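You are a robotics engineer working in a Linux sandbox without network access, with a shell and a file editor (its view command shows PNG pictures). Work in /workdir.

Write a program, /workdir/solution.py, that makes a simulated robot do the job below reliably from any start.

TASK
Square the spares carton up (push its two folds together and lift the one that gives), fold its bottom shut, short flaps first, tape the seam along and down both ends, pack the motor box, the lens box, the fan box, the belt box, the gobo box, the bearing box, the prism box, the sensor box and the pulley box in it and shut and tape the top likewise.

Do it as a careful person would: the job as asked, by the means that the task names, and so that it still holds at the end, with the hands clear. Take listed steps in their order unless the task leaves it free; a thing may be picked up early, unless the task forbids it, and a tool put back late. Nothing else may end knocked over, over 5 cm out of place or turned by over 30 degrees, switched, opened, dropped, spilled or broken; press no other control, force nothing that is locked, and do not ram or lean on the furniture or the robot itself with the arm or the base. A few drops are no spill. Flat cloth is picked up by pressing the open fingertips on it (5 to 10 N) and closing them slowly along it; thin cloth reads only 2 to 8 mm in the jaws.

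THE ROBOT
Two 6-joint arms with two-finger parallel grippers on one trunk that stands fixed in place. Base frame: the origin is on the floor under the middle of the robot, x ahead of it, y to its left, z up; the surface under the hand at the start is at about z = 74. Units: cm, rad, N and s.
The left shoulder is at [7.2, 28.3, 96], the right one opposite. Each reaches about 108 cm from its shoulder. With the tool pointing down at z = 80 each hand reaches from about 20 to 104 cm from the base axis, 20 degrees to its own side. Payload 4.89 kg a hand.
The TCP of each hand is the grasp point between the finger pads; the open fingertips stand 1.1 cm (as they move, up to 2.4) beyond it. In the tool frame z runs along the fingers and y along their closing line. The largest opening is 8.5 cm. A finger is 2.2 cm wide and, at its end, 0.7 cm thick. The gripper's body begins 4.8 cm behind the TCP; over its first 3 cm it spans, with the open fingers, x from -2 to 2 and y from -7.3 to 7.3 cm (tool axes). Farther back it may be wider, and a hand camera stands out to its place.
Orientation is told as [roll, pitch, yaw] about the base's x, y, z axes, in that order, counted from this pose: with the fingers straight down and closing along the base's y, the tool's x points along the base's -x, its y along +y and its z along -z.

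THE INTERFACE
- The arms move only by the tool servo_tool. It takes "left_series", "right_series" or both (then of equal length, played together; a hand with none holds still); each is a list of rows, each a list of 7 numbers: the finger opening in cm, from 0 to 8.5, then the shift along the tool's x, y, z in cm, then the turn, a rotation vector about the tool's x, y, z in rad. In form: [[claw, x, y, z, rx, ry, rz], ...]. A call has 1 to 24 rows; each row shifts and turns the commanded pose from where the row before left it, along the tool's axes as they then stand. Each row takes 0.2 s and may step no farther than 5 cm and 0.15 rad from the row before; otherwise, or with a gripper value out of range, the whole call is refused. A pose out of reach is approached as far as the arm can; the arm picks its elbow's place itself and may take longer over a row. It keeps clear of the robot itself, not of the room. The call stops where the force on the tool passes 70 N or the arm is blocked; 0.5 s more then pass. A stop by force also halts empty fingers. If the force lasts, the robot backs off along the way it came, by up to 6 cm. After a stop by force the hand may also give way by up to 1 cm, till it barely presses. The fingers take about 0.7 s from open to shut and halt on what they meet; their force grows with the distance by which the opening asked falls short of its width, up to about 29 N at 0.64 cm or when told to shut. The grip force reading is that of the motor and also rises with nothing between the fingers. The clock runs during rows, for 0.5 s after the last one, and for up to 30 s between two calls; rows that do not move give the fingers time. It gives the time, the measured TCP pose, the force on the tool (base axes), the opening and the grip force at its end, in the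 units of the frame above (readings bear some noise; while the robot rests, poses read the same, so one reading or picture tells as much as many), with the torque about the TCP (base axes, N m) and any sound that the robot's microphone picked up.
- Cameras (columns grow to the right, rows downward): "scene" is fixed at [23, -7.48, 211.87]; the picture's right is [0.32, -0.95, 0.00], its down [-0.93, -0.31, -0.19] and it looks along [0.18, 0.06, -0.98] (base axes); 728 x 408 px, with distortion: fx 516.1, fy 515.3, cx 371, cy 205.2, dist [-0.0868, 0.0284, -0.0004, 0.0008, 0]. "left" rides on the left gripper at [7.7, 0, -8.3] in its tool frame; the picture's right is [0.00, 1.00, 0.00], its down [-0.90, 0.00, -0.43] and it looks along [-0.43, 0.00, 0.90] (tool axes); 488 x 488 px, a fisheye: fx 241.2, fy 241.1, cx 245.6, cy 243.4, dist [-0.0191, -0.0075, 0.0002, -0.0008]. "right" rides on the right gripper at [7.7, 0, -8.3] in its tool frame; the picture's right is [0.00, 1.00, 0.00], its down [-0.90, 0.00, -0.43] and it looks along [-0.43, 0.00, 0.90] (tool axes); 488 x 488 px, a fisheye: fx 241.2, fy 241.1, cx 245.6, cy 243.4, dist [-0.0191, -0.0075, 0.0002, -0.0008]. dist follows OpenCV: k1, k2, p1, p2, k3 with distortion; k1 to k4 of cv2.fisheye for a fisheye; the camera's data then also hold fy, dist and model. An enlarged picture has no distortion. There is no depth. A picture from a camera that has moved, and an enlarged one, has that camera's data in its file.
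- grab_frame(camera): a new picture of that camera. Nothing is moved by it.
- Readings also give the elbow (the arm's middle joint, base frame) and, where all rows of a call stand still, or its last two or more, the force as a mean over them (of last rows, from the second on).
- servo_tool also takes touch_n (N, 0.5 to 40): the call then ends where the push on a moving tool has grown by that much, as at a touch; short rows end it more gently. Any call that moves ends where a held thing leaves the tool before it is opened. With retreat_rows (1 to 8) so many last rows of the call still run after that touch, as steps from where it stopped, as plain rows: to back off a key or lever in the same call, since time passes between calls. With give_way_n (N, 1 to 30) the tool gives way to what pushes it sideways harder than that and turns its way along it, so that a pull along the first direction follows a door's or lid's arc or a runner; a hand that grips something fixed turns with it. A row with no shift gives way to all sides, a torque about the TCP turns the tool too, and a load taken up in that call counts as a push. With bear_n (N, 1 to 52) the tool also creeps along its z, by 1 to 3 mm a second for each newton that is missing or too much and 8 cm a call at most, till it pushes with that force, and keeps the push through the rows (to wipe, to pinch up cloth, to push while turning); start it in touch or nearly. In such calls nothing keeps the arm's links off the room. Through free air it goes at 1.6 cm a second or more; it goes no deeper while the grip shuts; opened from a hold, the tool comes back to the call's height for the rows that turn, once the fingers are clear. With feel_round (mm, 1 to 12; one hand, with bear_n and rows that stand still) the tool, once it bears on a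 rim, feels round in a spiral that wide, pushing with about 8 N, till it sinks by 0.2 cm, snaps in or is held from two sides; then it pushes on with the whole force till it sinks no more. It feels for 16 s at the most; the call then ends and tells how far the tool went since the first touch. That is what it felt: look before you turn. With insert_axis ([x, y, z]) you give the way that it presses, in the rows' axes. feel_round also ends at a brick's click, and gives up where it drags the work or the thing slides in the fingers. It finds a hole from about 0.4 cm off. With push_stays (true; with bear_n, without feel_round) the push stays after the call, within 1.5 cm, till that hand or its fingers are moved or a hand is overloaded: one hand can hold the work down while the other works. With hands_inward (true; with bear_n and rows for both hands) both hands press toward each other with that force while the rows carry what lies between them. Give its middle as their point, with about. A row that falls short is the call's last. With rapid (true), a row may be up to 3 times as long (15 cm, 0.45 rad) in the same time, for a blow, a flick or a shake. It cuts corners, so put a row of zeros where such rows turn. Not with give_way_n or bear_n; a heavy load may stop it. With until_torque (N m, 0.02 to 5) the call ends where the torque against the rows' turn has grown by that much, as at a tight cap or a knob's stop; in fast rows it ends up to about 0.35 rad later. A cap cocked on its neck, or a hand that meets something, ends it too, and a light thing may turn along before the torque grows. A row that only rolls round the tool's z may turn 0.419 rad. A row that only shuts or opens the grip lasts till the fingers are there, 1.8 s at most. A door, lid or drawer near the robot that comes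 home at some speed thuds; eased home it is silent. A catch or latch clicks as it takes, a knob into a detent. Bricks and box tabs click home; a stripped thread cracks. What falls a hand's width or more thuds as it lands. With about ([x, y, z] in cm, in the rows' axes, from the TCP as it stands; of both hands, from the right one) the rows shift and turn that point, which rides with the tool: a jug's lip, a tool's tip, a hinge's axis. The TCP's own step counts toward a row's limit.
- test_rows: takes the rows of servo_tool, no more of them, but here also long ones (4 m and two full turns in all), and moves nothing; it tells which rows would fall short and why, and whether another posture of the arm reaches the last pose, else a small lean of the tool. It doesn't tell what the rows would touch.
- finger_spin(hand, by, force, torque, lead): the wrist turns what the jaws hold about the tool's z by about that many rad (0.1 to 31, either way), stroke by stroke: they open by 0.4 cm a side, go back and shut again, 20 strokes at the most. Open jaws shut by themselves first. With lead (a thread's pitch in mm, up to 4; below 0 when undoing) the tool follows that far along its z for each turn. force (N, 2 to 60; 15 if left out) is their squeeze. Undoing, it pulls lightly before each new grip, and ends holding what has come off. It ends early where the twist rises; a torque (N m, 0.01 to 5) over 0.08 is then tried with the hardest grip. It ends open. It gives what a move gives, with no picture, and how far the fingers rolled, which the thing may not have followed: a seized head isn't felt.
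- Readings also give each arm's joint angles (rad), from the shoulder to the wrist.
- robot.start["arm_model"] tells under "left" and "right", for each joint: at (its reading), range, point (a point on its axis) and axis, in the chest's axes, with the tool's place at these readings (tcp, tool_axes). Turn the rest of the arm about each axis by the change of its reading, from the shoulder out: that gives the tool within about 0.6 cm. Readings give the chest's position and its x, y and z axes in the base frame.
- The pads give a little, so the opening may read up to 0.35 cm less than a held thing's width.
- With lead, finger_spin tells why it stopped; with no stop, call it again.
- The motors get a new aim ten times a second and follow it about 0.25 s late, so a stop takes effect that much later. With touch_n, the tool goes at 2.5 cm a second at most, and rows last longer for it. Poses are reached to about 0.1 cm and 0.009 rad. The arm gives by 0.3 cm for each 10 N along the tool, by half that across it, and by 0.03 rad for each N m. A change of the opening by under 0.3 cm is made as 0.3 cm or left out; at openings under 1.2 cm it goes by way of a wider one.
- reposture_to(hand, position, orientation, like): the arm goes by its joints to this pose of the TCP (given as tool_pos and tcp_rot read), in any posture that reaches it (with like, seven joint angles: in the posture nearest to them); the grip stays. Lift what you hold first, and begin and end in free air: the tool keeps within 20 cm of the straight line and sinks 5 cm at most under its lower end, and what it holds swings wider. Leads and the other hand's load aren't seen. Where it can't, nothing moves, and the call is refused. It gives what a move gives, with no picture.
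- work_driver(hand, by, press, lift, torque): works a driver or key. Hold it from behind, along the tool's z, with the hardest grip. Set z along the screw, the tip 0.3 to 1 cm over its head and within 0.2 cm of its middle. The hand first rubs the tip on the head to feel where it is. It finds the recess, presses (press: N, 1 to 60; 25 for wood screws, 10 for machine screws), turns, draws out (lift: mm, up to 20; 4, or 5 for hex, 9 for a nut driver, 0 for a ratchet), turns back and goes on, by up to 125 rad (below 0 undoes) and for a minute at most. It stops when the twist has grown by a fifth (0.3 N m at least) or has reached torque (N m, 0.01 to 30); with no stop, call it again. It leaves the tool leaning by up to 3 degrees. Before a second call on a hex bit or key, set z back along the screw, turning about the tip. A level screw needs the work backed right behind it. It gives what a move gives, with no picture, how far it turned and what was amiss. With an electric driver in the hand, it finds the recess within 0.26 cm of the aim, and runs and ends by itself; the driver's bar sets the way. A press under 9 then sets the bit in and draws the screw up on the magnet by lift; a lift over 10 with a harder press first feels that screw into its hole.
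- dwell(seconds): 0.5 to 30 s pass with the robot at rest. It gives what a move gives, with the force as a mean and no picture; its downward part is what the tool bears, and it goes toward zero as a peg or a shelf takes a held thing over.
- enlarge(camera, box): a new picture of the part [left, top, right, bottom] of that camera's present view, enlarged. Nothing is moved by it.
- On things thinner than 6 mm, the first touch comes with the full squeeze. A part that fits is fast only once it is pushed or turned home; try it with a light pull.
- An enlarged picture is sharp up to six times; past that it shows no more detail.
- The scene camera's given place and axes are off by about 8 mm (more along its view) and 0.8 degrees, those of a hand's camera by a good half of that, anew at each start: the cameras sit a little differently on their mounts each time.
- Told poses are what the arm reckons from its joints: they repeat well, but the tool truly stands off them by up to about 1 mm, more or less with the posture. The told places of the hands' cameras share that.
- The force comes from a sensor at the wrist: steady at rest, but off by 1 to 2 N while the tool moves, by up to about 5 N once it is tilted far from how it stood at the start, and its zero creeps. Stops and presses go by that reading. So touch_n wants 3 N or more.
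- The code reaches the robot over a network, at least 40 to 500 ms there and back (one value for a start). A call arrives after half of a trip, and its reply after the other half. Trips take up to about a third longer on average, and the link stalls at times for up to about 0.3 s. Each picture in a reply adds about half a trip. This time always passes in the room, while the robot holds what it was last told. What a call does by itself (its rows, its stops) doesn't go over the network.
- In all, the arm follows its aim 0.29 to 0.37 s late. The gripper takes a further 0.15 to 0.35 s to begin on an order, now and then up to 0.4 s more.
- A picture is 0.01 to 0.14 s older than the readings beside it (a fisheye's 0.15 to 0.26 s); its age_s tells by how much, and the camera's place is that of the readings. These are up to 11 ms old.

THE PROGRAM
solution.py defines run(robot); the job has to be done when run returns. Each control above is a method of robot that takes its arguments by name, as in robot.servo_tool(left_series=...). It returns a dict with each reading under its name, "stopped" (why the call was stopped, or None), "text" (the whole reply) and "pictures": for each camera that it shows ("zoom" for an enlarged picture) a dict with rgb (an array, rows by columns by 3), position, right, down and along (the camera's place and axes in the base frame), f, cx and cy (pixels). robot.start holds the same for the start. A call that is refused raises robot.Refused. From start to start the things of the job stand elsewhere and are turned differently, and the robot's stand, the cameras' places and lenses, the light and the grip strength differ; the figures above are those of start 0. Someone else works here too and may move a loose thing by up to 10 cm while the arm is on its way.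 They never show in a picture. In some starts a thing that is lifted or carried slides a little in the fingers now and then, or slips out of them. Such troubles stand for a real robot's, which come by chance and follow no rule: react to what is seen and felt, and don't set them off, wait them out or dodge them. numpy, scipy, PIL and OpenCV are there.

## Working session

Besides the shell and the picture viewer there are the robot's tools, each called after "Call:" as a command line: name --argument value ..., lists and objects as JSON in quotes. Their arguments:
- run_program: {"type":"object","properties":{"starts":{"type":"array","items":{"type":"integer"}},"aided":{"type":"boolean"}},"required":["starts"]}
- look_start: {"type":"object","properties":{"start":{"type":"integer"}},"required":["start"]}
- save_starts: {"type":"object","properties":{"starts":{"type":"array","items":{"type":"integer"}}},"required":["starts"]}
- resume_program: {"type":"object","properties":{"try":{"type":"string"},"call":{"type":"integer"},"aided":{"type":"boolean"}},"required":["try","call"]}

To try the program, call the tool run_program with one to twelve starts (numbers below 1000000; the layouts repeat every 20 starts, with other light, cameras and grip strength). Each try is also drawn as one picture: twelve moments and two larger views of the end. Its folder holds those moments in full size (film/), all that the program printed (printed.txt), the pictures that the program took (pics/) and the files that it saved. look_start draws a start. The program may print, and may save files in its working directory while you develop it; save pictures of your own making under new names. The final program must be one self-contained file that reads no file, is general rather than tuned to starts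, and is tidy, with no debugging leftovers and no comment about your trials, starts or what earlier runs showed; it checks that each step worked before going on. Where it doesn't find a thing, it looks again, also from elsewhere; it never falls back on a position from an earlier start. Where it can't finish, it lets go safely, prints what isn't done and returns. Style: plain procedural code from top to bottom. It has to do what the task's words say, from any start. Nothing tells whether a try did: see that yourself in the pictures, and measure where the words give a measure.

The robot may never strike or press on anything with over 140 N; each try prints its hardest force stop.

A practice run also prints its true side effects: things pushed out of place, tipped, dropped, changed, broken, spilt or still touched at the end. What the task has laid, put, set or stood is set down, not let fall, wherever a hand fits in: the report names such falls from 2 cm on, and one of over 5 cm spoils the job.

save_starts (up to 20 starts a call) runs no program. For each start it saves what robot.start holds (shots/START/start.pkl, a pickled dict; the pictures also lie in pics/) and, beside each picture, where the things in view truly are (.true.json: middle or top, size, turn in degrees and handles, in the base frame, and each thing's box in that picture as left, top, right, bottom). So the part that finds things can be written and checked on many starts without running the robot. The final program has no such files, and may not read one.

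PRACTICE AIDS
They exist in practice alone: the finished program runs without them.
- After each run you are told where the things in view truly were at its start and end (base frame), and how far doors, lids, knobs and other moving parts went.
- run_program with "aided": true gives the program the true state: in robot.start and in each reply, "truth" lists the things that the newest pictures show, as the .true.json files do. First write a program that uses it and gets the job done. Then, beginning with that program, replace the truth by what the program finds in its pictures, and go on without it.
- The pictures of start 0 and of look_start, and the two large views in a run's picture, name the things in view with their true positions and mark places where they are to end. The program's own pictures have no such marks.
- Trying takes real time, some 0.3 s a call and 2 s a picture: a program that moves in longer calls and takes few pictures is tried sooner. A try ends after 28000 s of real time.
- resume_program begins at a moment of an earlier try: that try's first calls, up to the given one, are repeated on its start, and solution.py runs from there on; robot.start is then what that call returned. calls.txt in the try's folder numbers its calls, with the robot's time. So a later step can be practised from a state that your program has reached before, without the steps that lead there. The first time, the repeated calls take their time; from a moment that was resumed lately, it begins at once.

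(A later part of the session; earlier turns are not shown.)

```bash
cd /workdir/dev && ls && wc -l p1.py p2.py p3.py p4.py p5.py dbg.py tf.py && cat mk.sh && cat p1.py
```

```text
bak064
bak073
cam.py
d1.py
d2.py
d3.py
d4.py
d5.py
d6.py
dbg.py
dry.py
e1.py
e10.py
e11.py
e12.py
e13.py
e2.py
e3.py
e4.py
e5.py
e6.py
e7.py
e8.py
e9.py
fl0.py
g1.py
g2.py
g3.py
gp.py
gun0.py
kin.py
lay.py
lg.py
lib0.py
mk.sh
model0.py
mont.py
mv.py
o1.py
o2.py
o3.py
o4.py
o5.py
o6.py
off.py
ofl.py
ov.py
p1.py
p2.py
p3.py
p3_old.py
p4.py
p4_old.py
p5.py
qv.py
rs.py
sq0.py
st.py
t1.py
t2.py
t3.py
tf.py
tp0.py
  194 p1.py
  367 p2.py
  456 p3.py
  311 p4.py
  140 p5.py
   96 dbg.py
    6 tf.py
 1570 total
#!/bin/bash
cd /workdir/dev; cat "$@" > ../solution.py; python3 -m py_compile ../solution.py
"""Squares up, tapes, packs and seals the spares carton with two arms."""
import re

import cv2
import numpy as np
from scipy.optimize import least_squares, linear_sum_assignment
from scipy.spatial.transform import Rotation

HANDS = ('left', 'right')
UP = np.array([0.0, 0.0, 1.0])
DOWN = np.diag([-1.0, 1.0, -1.0])        # tool axes with the fingers straight down
S = {}                                   # the robot, its last reading and what is known of the scene

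# The carton, in cm: inner length and width, the walls' height, the flaps' depth, the card's thickness.
LENGTH, WIDTH, WALL, FLAP, CARD = 22.0, 15.0, 9.6, 7.5, 0.35
FLAT_LENGTH, TUBE = LENGTH + WIDTH, WALL + 2 * FLAP
OUTER = (LENGTH + 2 * CARD, WIDTH + 2 * CARD)
ONE_END_SHUT, BOTH_ENDS_SHUT = 17.45, 10.2

# The boxes in the order of packing: size and colour.
BOXES = {
    'motor': ((4.6, 4.6, 3.6), (70, 70, 72)),
    'lens': ((4.2, 4.2, 3.2), (232, 232, 228)),
    'fan': ((4.5, 4.5, 2.4), (75, 130, 205)),
    'belt': ((4.0, 5.2, 2.2), (238, 206, 55)),
    'gobo': ((3.8, 3.8, 2.0), (140, 95, 185)),
    'bearing': ((3.4, 3.4, 2.8), (220, 80, 75)),
    'prism': ((4.0, 4.0, 3.0), (85, 162, 100)),
    'sensor': ((3.2, 5.0, 2.0), (240, 148, 52)),
    'pulley': ((3.2, 3.2, 2.6), (172, 174, 178)),
}

# The tape gun's own frame has x toward its nose and y toward its roll.
HUB = np.array([3.6, 0.9, 5.4])


class Trouble(Exception):
    """A step did not work and cannot be repaired."""


# ---------------------------------------------------------------- geometry

def vec(*v):
    return np.array(v, float)


def unit(v):
    return np.asarray(v, float) / np.linalg.norm(v)


def rot(axis, deg):
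    return Rotation.from_rotvec(unit(axis) * np.radians(deg)).as_matrix()


def wrap(deg, period=360.0):
    return (deg + period / 2) % period - period / 2


def axes(yaw):
    """The level directions along and across a heading."""
    R = rot(UP, yaw)
    return R[:, 0], R[:, 1]


def down(yaw):
    return rot(UP, yaw) @ DOWN


def leaning(out, deg):
    """Tool axes with the camera side facing `out` and the hand leaning that way."""
    t = np.radians(deg)
    z = -out * np.sin(t) - UP * np.cos(t)
    x = out * np.cos(t) - UP * np.sin(t)
    return np.column_stack([x, np.cross(z, x), z])


def turn_between(a, b):
    return Rotation.from_matrix(a.T @ b).as_rotvec()


def above(p, height):
    """The point at that height over the table, over p."""
    return vec(p[0], p[1], S['table'] + height)


def tip_reach(gap):
    """How far the fingertips stand beyond the TCP at an opening."""
    return float(np.interp(gap, [0, 2, 4, 6, 8.5], [2.4, 2.35, 2.2, 1.85, 1.1]))


# ---------------------------------------------------------------- moving

def call(name, **args):
    reply = getattr(S['robot'], name)(**args)
    if 'left_tool_pos' in reply:
        S['reading'] = reply
    S['heard'] += str(reply.get('heard') or '')
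    S['moved'] = name in ('servo_tool', 'reposture_to')
    return reply


def pose(hand):
    r = S['reading']
    return vec(*r[hand + '_tool_pos']), Rotation.from_euler('xyz', r[hand + '_tcp_rot']).as_matrix() @ DOWN


def force(hand):
    return vec(*S['reading'][hand + '_wrist_force'])


def gap(hand):
    return S['reading'][hand + '_finger_gap']


def rest(seconds=0.5):
    call('dwell', seconds=seconds)


def plan(ways, step, turn):
    """Each hand's states at short steps through its waypoints, and the waypoint that each step leads to."""
    path = {h: [S['aim'][h] + (S['opening'][h],)] for h in ways}
    leads_to = []
    for i in range(max(map(len, ways.values()))):
        legs = {h: (path[h][-1], w[min(i, len(w) - 1)]) for h, w in ways.items()}
        n = int(np.ceil(max(max(np.linalg.norm(b[0] - a[0]) / step, np.linalg.norm(turn_between(a[1], b[1])) / turn, 1)
                            for a, b in legs.values())))
        leads_to += [i] * n
        for h, (a, b) in legs.items():
            spin = turn_between(a[1], b[1])
            path[h] += [(a[0] + (b[0] - a[0]) * t, a[1] @ Rotation.from_rotvec(spin * t).as_matrix(),
                         b[2] if len(b) > 2 else a[2]) for t in np.arange(1, n + 1) / n]
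    return path, leads_to


def rows(states):
    """The servo's rows from each state (position, axes, opening) to the next."""
    return [[float(v) for v in (b[2], *a[1].T @ (b[0] - a[0]), *turn_between(a[1], b[1]))] for a, b in zip(states, states[1:])]


def in_reach(*stops):
    """Whether both hands can go through some pairs of states."""
    series = {h + '_series': rows([S['aim'][h]] + [stop[h] for stop in stops]) for h in HANDS}
    return 'fall short' not in call('test_rows', **series)['text']


def arrived(hand):
    (p, R), (aim, aim_axes) = pose(hand), S['aim'][hand]
    slack = 1 + np.linalg.norm(force(hand)) / 15
    return np.linalg.norm(p - aim) < 0.7 * slack and np.linalg.norm(turn_between(R, aim_axes)) < 0.05 * slack


def move(left=None, right=None, step=4.0, turn=0.14, **options):
    """Drives the hands together through waypoints (position, axes[, opening]).

    Returns why the move ended early, or None. It goes on when something merely leaves the fingers."""
    ways = {h: [w] if isinstance(w, tuple) else w for h, w in zip(HANDS, (left, right)) if w is not None}
    path, leads_to = plan(ways, step, turn)
    for i in range(0, len(leads_to), 24):
        series = {}
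        for h in ways:
            part = path[h][i:i + 25]
            series[h + '_series'] = rows(part)
            S['aim'][h], S['opening'][h] = part[-1][:2], part[-1][2]
        why = call('servo_tool', **series, **options)['stopped']
        if why:
            S['aim'] = {h: pose(h) for h in HANDS}
            if 'held thing' not in why:
                return why
            row = re.search(r'row (\d+)', why)
            reached = leads_to[min(i + int(row[1]) - 1 if row else i, len(leads_to) - 1)]
            return move(**{h: w[min(reached, len(w) - 1):] for h, w in ways.items()}, step=step, turn=turn, **options)
        if not all(map(arrived, ways)):
            rest()
        short = [h for h in ways if not arrived(h)]
        if short:
            S['aim'].update({h: pose(h) for h in short})
            return 'the %s hand fell short' % short[0]
    return None


def go(left=None, right=None, **options):
    """A move that has to arrive."""
    why = move(left, right, **options)
    if why:
        raise Trouble('a move was stopped: ' + why)


def shifted(hand, by):
    p, R = S['aim'][hand]
    return p + by, R


def grip(hand, opening):
    move(**{hand: S['aim'][hand] + (opening,)})
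```

```bash
cd /workdir/dev && cat p4.py
```

```text
# ---------------------------------------------------------------- folding the flaps

def on_carton(s, w, z):
    """A point along the seam, across it and over the shut flaps' surface."""
    along, across = axes(S['carton'][2])
    return above(S['carton'], S['top'] + z) + along * s + across * w


def on_flap(out, deg, radius, aside, R, opening):
    """The hand's pose that has a fingertip on the outside of the flap facing `out`, folded by an angle."""
    along, across = axes(S['carton'][2])
    if abs(out @ along) > 0.5:
        hinge = on_carton(0, aside, -0.68) + out * (LENGTH + CARD) / 2
    else:
        hinge = on_carton(aside, 0, -0.25) + out * (WIDTH + CARD) / 2
    c, s = np.cos(np.radians(deg)), np.sin(np.radians(deg))
    normal = out * c + UP * s
    thickness = np.abs(normal @ R[:, :2]) @ (1.1, 0.35 if opening else 0.7)
    tip = hinge + (UP * c - out * s) * radius + normal * (CARD / 2 + thickness)
    return tip - R[:, 2] * tip_reach(opening) - out * (opening / 2 + 0.35) * bool(opening), R, opening


def press(hand, newtons):
    """Lowers a hand till it bears on the flaps with that force; returns how high its fingertips are over them."""
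    for _ in range(5):
        missing = newtons - force(hand)[2]
        if abs(missing) < 3 or gap(hand) > S['opening'][hand] + 0.6:
            break
        move(**{hand: shifted(hand, -UP * np.clip(missing / 30, -0.6, 0.6))}, step=0.4)
    p, R = pose(hand)
    return (p + R[:, 2] * tip_reach(gap(hand)) - on_carton(0, 0, 0))[2] - 1.1 * abs(R[2, 0])


def holding_down(s, w, z):
    """The left hand's pose with a fingertip on each long flap."""
    return on_carton(s, w, z + tip_reach(7)), down(S['carton'][2]), 7.0


def lifted(way, by):
    return (way[0] + UP * by, *way[1:])


def fold_short_flaps():
    """Folds both short flaps at once and leaves the left hand's open fingers holding them; tells whether it feels them."""
    yaw = S['carton'][2]
    along = axes(yaw)[0]

    def left(deg):
        return on_flap(-along, deg, np.interp(deg, [45, 90], [5.5, 6.57]), 2.3, down(yaw - 90), 8.5)

    def right(deg):
        return on_flap(along, deg, np.interp(deg, [45, 80], [5.5, 3.6]), 2.3, leaning(along, 45), 0)

    go(left=lifted(left(-20), 8), right=lifted(right(-20), 8))
    if move(left=left(-20), right=right(-20), step=2):
        return False
    idle = force('left')[2]
    stopped = move(left=[left(a) for a in (0, 15, 30, 45, 55, 60, 66, 78, 94)],
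                   right=[right(a) for a in (0, 15, 30, 45, 55, 70, 85, 94, 94)], step=0.8)
    go(right=shifted('right', along * 4 + UP * 4), step=2.5)
    S['flap force'] = force('left')[2] - idle
    return not stopped and force('left')[2] - idle > 1.5


def fold_long_flaps():
    """Folds the long flaps and leaves the left hand holding both; tells whether they lie flat."""
    yaw = S['carton'][2]
    along, across = axes(yaw)
    angles = (-5, 5, 15, 25, 35, 45, 60, 75, 90)

    def near(deg):
        return on_flap(-across, deg, np.interp(deg, [-5, 45, 90], [7.3, 6.5, 5.2]), 4, leaning(axes(yaw - 30)[0], 45), 0)

    def far(deg):
        return on_flap(across, deg, np.interp(deg, [-5, 45, 90], [6.8, 6.0, 3.82]), -7, down(yaw), 7.0)

    go(right=[(on_carton(15, -9, 9), leaning(along, 45), 0), lifted(near(-20), 3), near(-20)], step=2.5)
    move(right=[near(a) for a in angles], step=0.8)
    heights = [press('right', 22)]
    go(left=[shifted('left', UP * 10), lifted(far(-20), 5), far(-20)], step=2.5)
    move(left=[far(a) for a in angles], step=0.8)
    heights.append(press('left', 26))
    go(right=shifted('right', along * 5 + UP * 10))
    return max(heights) < 0.8


# ---------------------------------------------------------------- taping

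END = OUTER[0] / 2                       # the end walls' place along the seam
HANDLE = vec(-4.5, -1.6, 2.6)            # where the jaws take the gun
ROLLER = vec(14.15, -5.05, 2.9)
NOSE = vec(18.8, -3.38, 0.08)            # from the TCP to the roller while the gun hangs in the jaws
CARRYING = (-0.92, 0.55, 0, 1.48, 0.46, 0.78, -0.35)   # the right arm's posture at the gun's place
TAPING = (-0.51, 0.12, 0, 2.14, 0.69, -0.45, 0.26)     # and at the carton


def gun_pose(roller, yaw, pitch, roll=90):
    """The right hand's pose for the roller's place, with the gun's nose pitched down by an angle."""
    R = rot(UP, yaw) @ rot((0, 1, 0), pitch) @ rot((1, 0, 0), roll)
    return roller - R @ (NOSE + (S['slid'], 0, 0)), R @ rot((0, 1, 0), -S['tipped']) @ DOWN


def gun_at(s, z, pitch):
    return gun_pose(on_carton(s, 0, z), S['carton'][2], pitch)


def has_gun():
    return abs(gap('right') - 2.1) < 0.4


def see_slide():
    """Measures how far the gun has slid and tipped in the jaws since it was gripped."""
    if not has_gun():
        raise Trouble('the tape gun slipped out of the jaws')
    (back, up), (first_back, first_up) = handle_in_jaws(), S['handle']
    level, radius = np.median(first_up), np.maximum(np.hypot(back, up), 4)
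    tipped = np.degrees(np.median(np.arctan2(up, back) - np.arcsin(np.clip(level / radius, -1, 1))))
    slid = np.hypot(first_back[0], first_up[0]) - radius[0]
    if abs(tipped) < 25 and -1 < slid < 6:
        S.update(slid=slid, tipped=tipped)


def rearing():
    """The poses that rear the lying gun up while its nose stays on the table."""
    roller, poses = placed([ROLLER], S['gun'])[0], []
    for t in np.linspace(0, 1, 13):
        level = np.cos(np.radians(55 * t)) * np.cos(np.radians(90 * t))
        height = ROLLER[2] * level + 1.2 * np.sqrt(1 - level ** 2) - 0.3
        poses.append(gun_pose(above(roller, height), S['gun'][2] * (1 - t) - 8 * t, 55 * t, 90 * t))
    return poses


def swing_to(p, R, posture):
    """Takes the right hand to a pose by the joints, which turns its wrist over."""
    angles = Rotation.from_matrix(R @ DOWN).as_euler('xyz')
    for _ in range(8):
        try:
            call('reposture_to', hand='right', position=p.tolist(), orientation=angles.tolist(), like=list(posture))
        except S['robot'].Refused:
            continue
        S['aim']['right'] = pose('right')
        if np.linalg.norm(pose('right')[0] - p) < 1:
            return
    raise Trouble('the right arm could not turn its wrist over')


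def gun_stations():
    """The gun's poses on either side of the wrist's turn."""
    return gun_pose(above(vec(58, -56), 12), -8, 70), gun_at(15, 12 - S['top'], 105)


def take_gun():
    for _ in range(5):
        at = look_at_gun(S['gun'])
        p, R = placed([HANDLE], at)[0], down(at[2])
        go(right=[(p + UP * 16, R, 6), (p + UP * 5, R)])
        if not move(right=(p, R), step=0.5, touch_n=6):
            grip('right', 0)
            S.update(handle=handle_in_jaws(), slid=0, tipped=0)
            if has_gun() and not move(right=rearing()[1:], turn=0.08):
                go(right=[shifted('right', UP * 4), gun_stations()[0]])
                if has_gun():
                    return
        grip('right', 6)
    raise Trouble('the tape gun could not be taken')


def put_gun_back():
    """Lays the gun down as it lay."""
    see_slide()
    poses = [lifted(way, 0.7) for way in rearing()[::-1]]
    go(right=lifted(poses[0], 6))
    move(right=poses, step=1.5, turn=0.08)
    move(right=shifted('right', -UP * 1.2), step=0.1, touch_n=4)
    grip('right', 6)
    raise_hands(26, ['right'])


def give(pitch):
    """How far the gun gives in the jaws for each newton, in the seam's plane: more across its handle."""
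    c, s = np.cos(np.radians(pitch)), np.sin(np.radians(pitch))
    return 0.025 * np.outer((-c, s), (-c, s)) + 0.13 * np.outer((s, c), (s, c))


def roll(points, normal, newtons):
    """Rolls through (s, z, pitch) points of a face of the carton, keeping up a push; returns the last push."""
    normal = vec(*normal)
    for s, z, pitch in points:
        sag = give(pitch) @ normal
        move(right=gun_at(*vec(s, z) + normal * S['face'] - newtons * sag, pitch), step=1.0, turn=0.08)
        if not has_gun():
            raise Trouble('the tape gun slipped out of the jaws')
        felt = force('right') - S['idle']
        push = vec(felt @ axes(S['carton'][2])[0], felt[2]) @ normal
        S['face'] += np.clip(0.7 * (push - newtons) * (sag @ normal), -0.25, 0.4)
    return push


def land(s, z, pitch, normal, newtons):
    """Feels the roller onto a face of the carton."""
    for settle in (see_slide, rest):
        go(right=gun_at(*vec(s, z) + 2.8 * vec(*normal), pitch), step=1.0, turn=0.08)
        settle()
    S['idle'] = force('right')
    for S['face'] in np.arange(2.1, -1.5, -0.3):
        if roll([(s, z, pitch)], normal, newtons) > 0.6 * newtons:
            return
    raise Trouble('the roller did not meet the carton')


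def tape_right_end():
    """Starts the tape low on the right end wall and leads it over the edge."""
    start = min(5.4, S['top'] / 2 - 0.3)
    if force('left')[2] < 10:
        press('left', 16)
    land(END, -start, 110, (1, 0), 5.5)
    roll([(END, z, 110) for z in (-start, *np.linspace(-start, 0.6, 10))], (1, 0), 5.5)
    go(right=[gun_at(11.7, 1.9, 105), gun_at(10.8, 2.2, 75)], step=1, turn=0.08)
    land(10.6, 0, 70, (0, 1), 7)
    roll([(s, 0, 70) for s in (10.4, 10, 9, 8)], (0, 1), 9)


def tape_along():
    """Rolls along the seam while the left hand changes over to the taped end."""
    go(left=[holding_down(-7, 0, 7), holding_down(-7, 18, 11)])
    roll([(s, 0, 66) for s in (6.5, 4.5, 2, -0.5, -3, -5.5, -8, -9.5)], (0, 1), 9)
    roll([(-10, 0, pitch) for pitch in (50, 30)], (0, 1), 5)
    go(left=[holding_down(6, 16, 11), holding_down(6, 0, 7)])
    go(left=holding_down(6, 0, 1), step=2)
    move(left=holding_down(6, 0, -0.4), step=0.5)
    press('left', 28)
    roll([(s, 0, 30) for s in (-11, -11.8)], (0, 1), 5)


def tape_left_end():
    """Rolls down the left end wall while tape is heard paying out, and tips the blade in till it snaps."""
    go(right=[gun_at(-13.1, 0.8, 30), gun_at(-13.4, 0.5, 5)], step=0.6)
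    land(-END, -1, 5, (-1, 0), 5)
    rips = []
    for depth in np.arange(1.3, 5.7, 0.35):
        S['heard'] = ''
        roll([(-END, -depth, np.interp(depth, [3, 6], [5, 15]))], (-1, 0), 5)
        if 'rip' in S['heard'] and depth > 1.5:
            rips.append(depth)
        if rips and rips[-1] > max(rips[0] + 1.3, 3.6):
            break
    for pitch in (25, 35, 44, 48, 52, 56, 60):
        S['heard'] = ''
        roll([(-END, -depth - 0.15, pitch)], (-1, 0), 4)
        if pitch > 40 and 'snap' in S['heard']:
            break
    go(right=gun_at(-14.5, -depth, 44), step=1.5)


def tape_seam():
    """Tapes up the right end, along the seam and down the left end, and takes the gun away again."""
    along, across = axes(S['carton'][2])
    swing_to(*gun_stations()[1], TAPING)
    try:
        tape_right_end()
        tape_along()
        tape_left_end()
    except Trouble as why:
        print('The taping was broken off because %s.' % why)
    go(left=[shifted('left', UP * 7), shifted('left', UP * 11 + across * 16), holding_down(-7, 22, 11)])
    p, R = S['aim']['right']
    s = (p + R @ DOWN @ NOSE - on_carton(0, 0, 0)) @ along
    go(right=[shifted('right', along * np.sign(s) * 1.5), gun_at(s + np.sign(s) * 1.5, 5, np.interp(s, [-16, 15], [60, 90]))], step=2.5)
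    go(right=[gun_at(15, 5, 90), gun_stations()[1]])
    swing_to(*gun_stations()[0], CARRYING)


def is_taped():
    """Whether orange tape shows all along the seam and down both ends."""
    move(left=viewpoint(on_carton(-END, 0, -4), -75, 55, 24), right=viewpoint(on_carton(END, 0, -4), 95, 55, 24))
    spots = [(s, 0) for s in range(-10, 11, 2)] + [(s, -z) for s in (-END, END) for z in (1, 2, 3, 4)]
    points = np.array([[on_carton(s, w, z) for w in (-1.3, 0, 1.3, -5, 5)] for s, z in spots])
    contrast = []
    for hand, hidden_end in zip(HANDS, (END, -END)):
        v = view(hand)
        orange = tones(sample(v['smooth'], project(v, points))) @ (1, -1)
        contrast.append((np.median(orange[:, :3], axis=1) - orange[:, 3:].mean(1)) * [s != hidden_end for s, _ in spots])
    raise_hands(32)
    S['contrast'] = np.max(contrast, axis=0)
    return np.max(contrast, axis=0).min() > 0.12


def seal(stance, top):
    """Shuts and tapes the upper end of the standing carton, whose flaps will lie at that height."""
    S['top'] = top
    shut = block(*OUTER, 0, top)
    for _ in range(3):
        stand_carton(stance)
        if fold_short_flaps():
            break
        look_at_carton([stance[0]])
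    else:
        raise Trouble('the short flaps could not be folded')
    for _ in range(3):
        if fold_long_flaps():
            look_at_carton([shut], ('right',))
            take_gun()
            tape_seam()
            if has_gun():
                put_gun_back()
        look_at_carton([shut])
        if is_taped():
            return
    raise Trouble('the seam could not be shut and taped')
```

```bash
cd /workdir/dev && cat p2.py
```

```text
# ---------------------------------------------------------------- cameras

LENS = vec(7.7, 0, -8.3)                 # a hand's camera in its tool frame
CLEAR_ROWS = 0.58                        # the share of a hand's picture above its fingers
LEFT_REACH = -32                         # how far to the right the left hand can fetch a box
MAP_MIDDLE, MAP_PER_CM = vec(55, -15), 3
MAP = np.stack(np.meshgrid(np.arange(-40, 40, 1 / MAP_PER_CM), np.arange(-65, 65, 1 / MAP_PER_CM), [0.0],
                           indexing='ij'), -1)[:, :, 0]


def corrected(picture, error):
    """The picture with its camera shifted and turned in the camera's own axes."""
    C = np.column_stack([picture['right'], picture['down'], picture['along']])
    turned = C @ Rotation.from_rotvec(np.radians(error[3:])).as_matrix()
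    return dict(picture, position=picture['position'] + C @ error[:3],
                right=turned[:, 0], down=turned[:, 1], along=turned[:, 2])


def project(picture, points):
    d = np.asarray(points, float) - picture['position']
    x, y, z = d @ picture['right'], d @ picture['down'], d @ picture['along']
    r = np.hypot(x, y) + 1e-9
    t = np.arctan2(r, z)
    s = t * np.polyval([*picture['dist'][::-1], 1], np.minimum(t * t, 1.5)) / r
    return np.stack([picture['cx'] + picture['f'] * x * s, picture['cy'] + picture['fy'] * y * s], -1)


def rays(picture, pixels):
    u, v = (pixels[..., 0] - picture['cx']) / picture['f'], (pixels[..., 1] - picture['cy']) / picture['fy']
    t = r = np.hypot(u, v) + 1e-9
    for _ in range(6):
        t = r / np.polyval([*picture['dist'][::-1], 1], t * t)
    local = np.stack([u / r * np.sin(t), v / r * np.sin(t), np.cos(t)], -1)
    return local @ np.array([picture['right'], picture['down'], picture['along']])


def in_view(picture, pixels):
    height, width = picture['rgb'].shape[:2]
    return ((np.hypot(pixels[..., 0] - width / 2, pixels[..., 1] - height / 2) < 0.47 * width)
            & (pixels[..., 1] < CLEAR_ROWS * height))


def sample(image, pixels):
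    """The image's values at any array of pixel positions."""
    flat = pixels.reshape(-1, 2).astype(np.float32)
    padded = np.resize(flat, (-(-len(flat) // 1000), 1000, 2))
    values = cv2.remap(image, padded, None, cv2.INTER_LINEAR, borderMode=cv2.BORDER_REPLICATE)
    return values.reshape(-1, *image.shape[2:])[:len(flat)].reshape(*pixels.shape[:-1], *image.shape[2:])


def level_grid(centre, half, per_cm):
    """Points of a level square; rows run along x and columns along y."""
    k = np.arange(-half * per_cm, half * per_cm + 1) / per_cm
    return centre + np.stack([*np.meshgrid(k, k, indexing='ij'), np.zeros((len(k), len(k)))], -1)


def mount_error(pictures, centre):
    """The camera's error on its mount, from marks that several views share."""
    grid = level_grid(centre, 32, 8)
    sift = cv2.SIFT_create(nfeatures=1200, contrastThreshold=0.012)
    marks = []
    for p in pictures:
        pixels = project(p, grid)
        grey = cv2.cvtColor(sample(p['rgb'], pixels), cv2.COLOR_RGB2GRAY)
        keys, codes = sift.detectAndCompute(grey, in_view(p, pixels).astype(np.uint8))
        at = sample(grid.astype(np.float32), np.array([k.pt for k in keys]) - 0.25)
        marks.append((at, project(p, at), codes))
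    pairs = []
    for i in range(len(pictures)):
        for j in range(i):
            (a, pa, ca), (b, pb, cb) = marks[i], marks[j]
            near = np.linalg.norm(a[:, None] - b, axis=-1) < 7
            unlike = np.where(near, (ca ** 2).sum(1)[:, None] + (cb ** 2).sum(1) - 2 * ca @ cb.T, 1e6)
            best = unlike.argmin(1)
            two = np.sort(unlike, axis=1)[:, :2]
            sure = (two[:, 0] < np.minimum(0.55 * two[:, 1], 6e4)) & (unlike.argmin(0)[best] == np.arange(len(a)))
            pairs.append((i, j, pa[sure], pb[best[sure]]))

    def misses(error):
        views = [corrected(p, error) for p in pictures]
        out = []
        for i, j, pa, pb in pairs:
            normal = np.cross(rays(views[i], pa), rays(views[j], pb))
            out.append(normal @ (views[i]['position'] - views[j]['position']) / np.linalg.norm(normal, axis=1))
        return np.concatenate(out)

    error = np.zeros(6)
    for scale in (0.5, 0.15, 0.06):
        error = least_squares(lambda e: np.r_[misses(e), np.repeat(0.04 * e, 12)], error, loss='cauchy', f_scale=scale).x
    return error, int((np.abs(misses(error)) < 0.1).sum())


def tones(rgb):
    """Log ratios red/green and blue/green, which shadows hardly change."""
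    logs = np.log(np.asarray(rgb, np.float32) + 8)
    return logs[..., [0, 2]] - logs[..., 1:2]


def ramp(values, zero, one):
    return np.clip((values - zero) / (one - zero), 0, 1).astype(np.float32)


def prepared(picture, hand):
    """The picture with its true pose and with maps of bare table, cardboard and red."""
    smooth = cv2.GaussianBlur(picture['rgb'].astype(np.float32), (0, 0), 0.6)
    red, blue = np.moveaxis(tones(smooth), -1, 0)
    table_red, table_blue = S['tone'][hand]
    blue = blue - table_blue
    return dict(corrected(picture, S['mount'][hand]), smooth=smooth,
                bare=ramp(red / table_red, 0.4, 0.7) * ramp(np.abs(blue), 0.17, 0.09),
                card=ramp(red - blue, 0.6 * table_red + 0.05, 0.3),
                red=ramp(red + blue, 0.15, 0.55))


def photo(hand):
    if S['moved']:
        rest()
    return call('grab_frame', camera=hand)['pictures'][hand]


def view(hand):
    return prepared(photo(hand), hand)


def viewpoint(at, yaw, lean, distance):
    """The hand's pose that has its camera that far from a point and the point clear of the fingers."""
    R = leaning(-axes(yaw)[0], lean)
    return at - R[:, 2] * distance - R @ LENS, R


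# ---------------------------------------------------------------- finding things

def placed(points, poses):
    """Points of a thing's own frame (z over the table) for each of its poses (x, y, yaw)."""
    poses = np.asarray(poses, float)[..., None, :]
    c, s = np.cos(np.radians(poses[..., 2])), np.sin(np.radians(poses[..., 2]))
    x, y, z = np.asarray(points, float).T
    return np.stack([poses[..., 0] + c * x - s * y, poses[..., 1] + s * x + c * y, S['table'] + z + 0 * c], -1)


def own_frame(points, at):
    """The inverse of `placed`, for one pose."""
    return (points - above(at, 0)) @ rot(UP, at[2])


def contrasts(views, layer, outlines, poses, offset):
    """For each pose, the mean step of a map from just inside the outlines to just outside."""
    total, count = 0, 0
    for v, (points, normals) in zip(views, outlines):
        inner, outer = (project(v, placed(points + side * offset * normals, poses)) for side in (-1, 1))
        contrast = sample(v[layer], inner) - sample(v[layer], outer)
        if contrast.ndim == 3:
            contrast = np.tanh(np.linalg.norm(contrast, axis=-1) / 60)
        seen = in_view(v, inner) & in_view(v, outer)
        total, count = total + (contrast * seen).sum(1), count + seen.sum(1)
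    return total / np.maximum(count, max(0.6 * count.max(), 1))


def fit(views, layer, outlines, guess, reach, swing, coarsest=2.0):
    """The pose whose outlines best part a map's inside from its outside, and that contrast.

    Each view has an outline of points and outward normals in the thing's own frame."""
    radius = max(np.linalg.norm(points[:, :2], axis=1).max() for points, _ in outlines)
    step, best = min(coarsest, reach / 3), np.array(guess, float)
    while step > 0.035:
        turn = min(np.degrees(step / radius), swing / 2)
        moves = np.arange(-round(reach / step), round(reach / step) + 1) * step
        turns = np.arange(-round(swing / turn), round(swing / turn) + 1) * turn
        poses = best + np.stack(np.meshgrid(moves, moves, turns), -1).reshape(-1, 3)
        best = poses[contrasts(views, layer, outlines, poses, max(0.75 * step, 0.2)).argmax()]
        reach, swing, step = 1.5 * step, 1.5 * turn, step / 2
    return best, float(contrasts(views, layer, outlines, best[None], np.clip(radius / 20, 0.3, 0.7))[0])


def edge(a, b, normal, count):
    t = np.linspace(0.08, 0.92, count)[:, None]
    return vec(*a) * (1 - t) + vec(*b) * t, np.tile(unit(normal), (count, 1))


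def joined(edges):
    return tuple(np.concatenate(part) for part in zip(*edges))


def rectangle(length, width, z, count=6):
    x, y = length / 2, width / 2
    return joined([edge((s * x, -y, z), (s * x, y, z), (s, 0, 0), count) for s in (-1, 1)]
                  + [edge((-x, s * y, z), (x, s * y, z), (0, s, 0), count) for s in (-1, 1)])


def silhouette(v, at, corners, count=7):
    """The outline of a block's eight corners (indexed [x][y][z]) as a view shows it."""
    eye, middle = own_frame(v['position'], at), corners.mean((0, 1, 2))
    edges = []
    for axis in range(3):
        for a, b in np.moveaxis(corners, axis, 2).reshape(4, 2, 3):
            normal = unit(np.cross(b - a, a - eye))
            normal *= np.sign(normal @ (a - middle))
            if ((corners - a) @ normal).max() < 1e-3:
                edges.append(edge(a, b, normal, count))
    return joined(edges)


def block(length, width, low, high):
    return np.array([[[(x, y, z) for z in (low, high)] for y in (-width / 2, width / 2)]
                     for x in (-length / 2, length / 2)])


def centred(views, corners, at):
    """A cardboard block's pose, corrected so that its outline misses evenly all round."""
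    misses = []
    for v in views:
        points, normals = silhouette(v, at, corners, 12)
        pixels = project(v, placed((points + np.linspace(-1.2, 1.2, 25)[:, None, None] * normals).reshape(-1, 3), at)).reshape(25, -1, 2)
        values = sample(v['card'], pixels)
        sharp = in_view(v, pixels).all(0) & (values[0] > 0.8) & (values[-1] < 0.2)
        misses.append(np.column_stack([normals[:, :2], np.radians(np.cross(points, normals)[:, 2]), np.ones(len(points)),
                                       (values.mean(0) - 0.5) * 2.5])[sharp])
    misses = np.concatenate(misses)
    x, y, turn, _ = least_squares(lambda e: np.r_[misses[:, :4] @ e - misses[:, 4], 0.1 * e], np.zeros(4), loss='soft_l1', f_scale=0.2).x
    return at + rot(UP, at[2]) @ vec(x, y, turn)


def fit_block(views, corners, guess, reach, swing):
    """The pose of a cardboard block of the given corners, and how well it fits."""
    for span, turn in ((reach, swing), (1.2, 4)):
        guess, score = fit(views, 'card', [silhouette(v, guess, corners) for v in views], guess, span, turn)
    return centred(views, corners, centred(views, corners, guess)), score


def find_flat(views, guess, reach, swing):
    """The flat carton's middle, headed toward the end where its long wall lies on top."""
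    at, _ = fit(views[:2], 'card', [rectangle(FLAT_LENGTH, TUBE, 0.8)] * 2, guess, reach, swing)
    corners = block(FLAT_LENGTH, TUBE, 0.0, 1.0)
    at, score = fit(views, 'card', [silhouette(v, at, corners) for v in views], at, 1.2, 4)
    if score < 0.4:
        return None
    darkness = []
    for side in (-1, 1):
        slots = np.array([(side * 3.5 + dx, y, 1.0) for y in (-11, -9, -7, 7, 9, 11) for dx in np.linspace(-1, 1, 17)])
        pixels = [project(v, placed(slots, at)).reshape(6, 17, 2) for v in views]
        lines = np.concatenate([sample(v['smooth'], p)[..., 0][in_view(v, p).all(1)] for v, p in zip(views, pixels)])
        darkness.append(np.mean(1 - lines.min(1) / lines.max(1)))
    return vec(at[0], at[1], wrap(at[2] + 180 * np.argmax(darkness)))


def find_gun(views, guess, reach, swing):
    """The pose of the tape gun as it lies on its side, from its red hub and handle."""
    round_it = np.array([axes(a)[0] for a in range(0, 360, 24)])
    hub = (HUB + 3.7 * round_it, round_it)
    handle = [edge((-15, -1.6 + 1.2 * s, 3.4), (-3, -1.6 + 1.2 * s, 3.4), (0, s, 0), 8) for s in (-1, 1)]
    at, _ = fit(views[:2], 'red', [joined([hub] + handle)] * 2, guess, reach, swing, 1.3)
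    corners = block(12.8, 2.1, 1.4, 4.4) + (-8.7, -1.6, 0)
    outlines = []
    for v in views:
        points, normals = silhouette(v, at, corners, 8)
        outlines.append(joined([hub, (points[points[:, 0] < -3], normals[points[:, 0] < -3])]))
    at, score = fit(views, 'red', outlines, at, 1.2, 6)
    return at if score > 0.35 else None


def handle_in_jaws():
    """How far behind and above the TCP the held gun's handle runs, from its width row by row; its end comes first."""
    v, R = view('right'), pose('right')[1]
    labels = cv2.connectedComponents((v['red'] > 0.5).astype(np.uint8))[1]
    handle = labels == np.bincount(labels[80:200, 200:290].ravel(), minlength=2)[1:].argmax() + 1
    lines = (handle.sum(1) > 40).argmax() + np.arange(15, 120)
    redness = v['rgb'].astype(np.float32) @ np.float32([1, -0.5, -0.5])
    sides = []
    for border, out in ((handle[lines].argmax(1), -1), (handle.shape[1] - handle[lines, ::-1].argmax(1), 1)):
        profile = sample(redness, np.stack(np.broadcast_arrays(border[:, None] + out * np.arange(-4.5, 5) - 0.5, lines[:, None]), -1))
        share = np.clip((profile - profile[:, -1:]) / np.maximum(profile[:, :1] - profile[:, -1:], 1), 0, 1)
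        ray = rays(v, np.column_stack([border + out * (share.sum(1) - 5) - 0.5, lines - 15 * (lines == lines[0])])) @ R
        sides.append(ray / ray[:, 2:])
    depths = 2.2 / np.maximum(sides[1][:, 1] - sides[0][:, 1], 0.05)
    depths[0] = np.median(depths[1:16])
    points = LENS + (sides[0] + sides[1]) / 2 * depths[:, None]
    return points[:, 0], -points[:, 2]


def table_map(views):
    """For each cell of the map, whether some view shows bare table there, and how many views hold it."""
    cells = above(MAP_MIDDLE, 0.8) + MAP
    bare, seen = np.zeros((2, *MAP.shape[:2]), int)
    for v in views:
        pixels, d = project(v, cells), cells - v['position']
        good = in_view(v, pixels) & (np.hypot(d[..., 0], d[..., 1]) < -1.5 * d[..., 2])
        bare += good & (sample(v['bare'], pixels) > 0.6)
        seen += good
    return bare > 0.2 * seen, seen


def room(mask):
    """The distance in cm from each cell to the edge of a mask."""
    return cv2.distanceTransform(mask.astype(np.uint8), cv2.DIST_L2, 5) / MAP_PER_CM


def room_at(mask, points):
    return sample(room(mask), ((points[:, :2] - MAP_MIDDLE - MAP[0, 0, :2]) * MAP_PER_CM)[:, ::-1])


def under(at, length, width):
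    """The map's cells under a rectangle."""
    local = np.abs(own_frame(above(MAP_MIDDLE, 0) + MAP, at))
    return (local[..., 0] < length / 2) & (local[..., 1] < width / 2)


def colour_at(views, points):
    """The mean colour of the points in the views that have the least glare there."""
    colours = np.array([np.median(sample(v['smooth'], p), axis=0)
                        for v in views for p in [project(v, points)] if in_view(v, p).all()])
    if not len(colours):
        return None
    return colours[np.argsort(colours.min(1))[:(len(colours) + 1) // 2]].mean(0)


def colour_gap(colour, name):
    """How far a colour is from a box's, under some light and glare."""
    light, glare = np.meshgrid(np.geomspace(0.5, 2, 15), np.linspace(0, 0.15, 7))
    tried = 255 * np.minimum(light[..., None] * ((vec(*BOXES[name][1]) / 255) ** 2.2 + glare[..., None]), 1) ** (1 / 2.2)
    return float((np.linalg.norm(tried - colour, axis=-1) + 80 * glare + 12 * np.abs(np.log(light))).min())


def is_box(views, name, at, size, base=0.0):
    """Whether the colour of the face there is like the named box's."""
    colour = colour_at(views, level_grid(above(at, base + size[2]), 1.2, 2.5).reshape(-1, 3))
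    return colour is not None and colour_gap(colour, name) < min(colour_gap(colour, n) for n in BOXES) + 30


def find_boxes(views, names, hidden):
    """Where the named boxes stand on the table, outside the hidden cells: name -> (pose, size)."""
    bare, seen = table_map(views)
    taken = ~bare & ~hidden
    depth = room(taken)
    wide = room(depth < 4.2) < 5.5
    depth[wide | (seen < 1) | (MAP_MIDDLE[1] + MAP[..., 1] < LEFT_REACH)] = 0
    spots = []
    while depth.max() > 1.1 and len(spots) < 20:
        cell = np.unravel_index(depth.argmax(), depth.shape)
        centre, radius = above(MAP_MIDDLE, 2.4) + MAP[cell], depth[cell]
        depth[np.linalg.norm(MAP - MAP[cell], axis=-1) < radius + 1.4] = 0
        colour = colour_at(views, level_grid(centre, 1.2, 2.5).reshape(-1, 3))
        if colour is not None:
            spots.append((centre, radius, colour))
    if not spots:
        return {}
    cost = np.array([[colour_gap(colour, n) + 25 * abs(radius - 0.15 - min(BOXES[n][0][:2]) / 2)
                      for _, radius, colour in spots] for n in names])
    found = {}
    for i, j in zip(*linear_sum_assignment(np.minimum(cost, 110))):
        steepest = sorted(views, key=lambda v: unit(spots[j][0] - v['position'])[2])
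        close = [v for v in steepest if in_view(v, project(v, spots[j][0]))][:3]
        box = fit_box(close, names[i], spots[j][0], 1.0)
        if cost[i, j] < 110 and box:
            found[names[i]] = box
    return found


def fit_box(views, name, near, reach, base=0.0):
    """A box's pose and its size as it stands, from the edges of its upper face."""
    w, d, h = BOXES[name][0]
    fits = [(*fit(views, 'smooth', [rectangle(size[0], size[1], base + size[2])] * len(views),
                  vec(near[0], near[1], 0), reach, 45 if size[0] == size[1] else 90, 0.4), size)
            for size in sorted({(w, d, h), (w, h, d), (d, h, w)})]
    at, score, size = max(fits, key=lambda f: f[1] + 0.08 * (f[2] == (w, d, h)))
    return (at, size) if score > 0.5 else None
```

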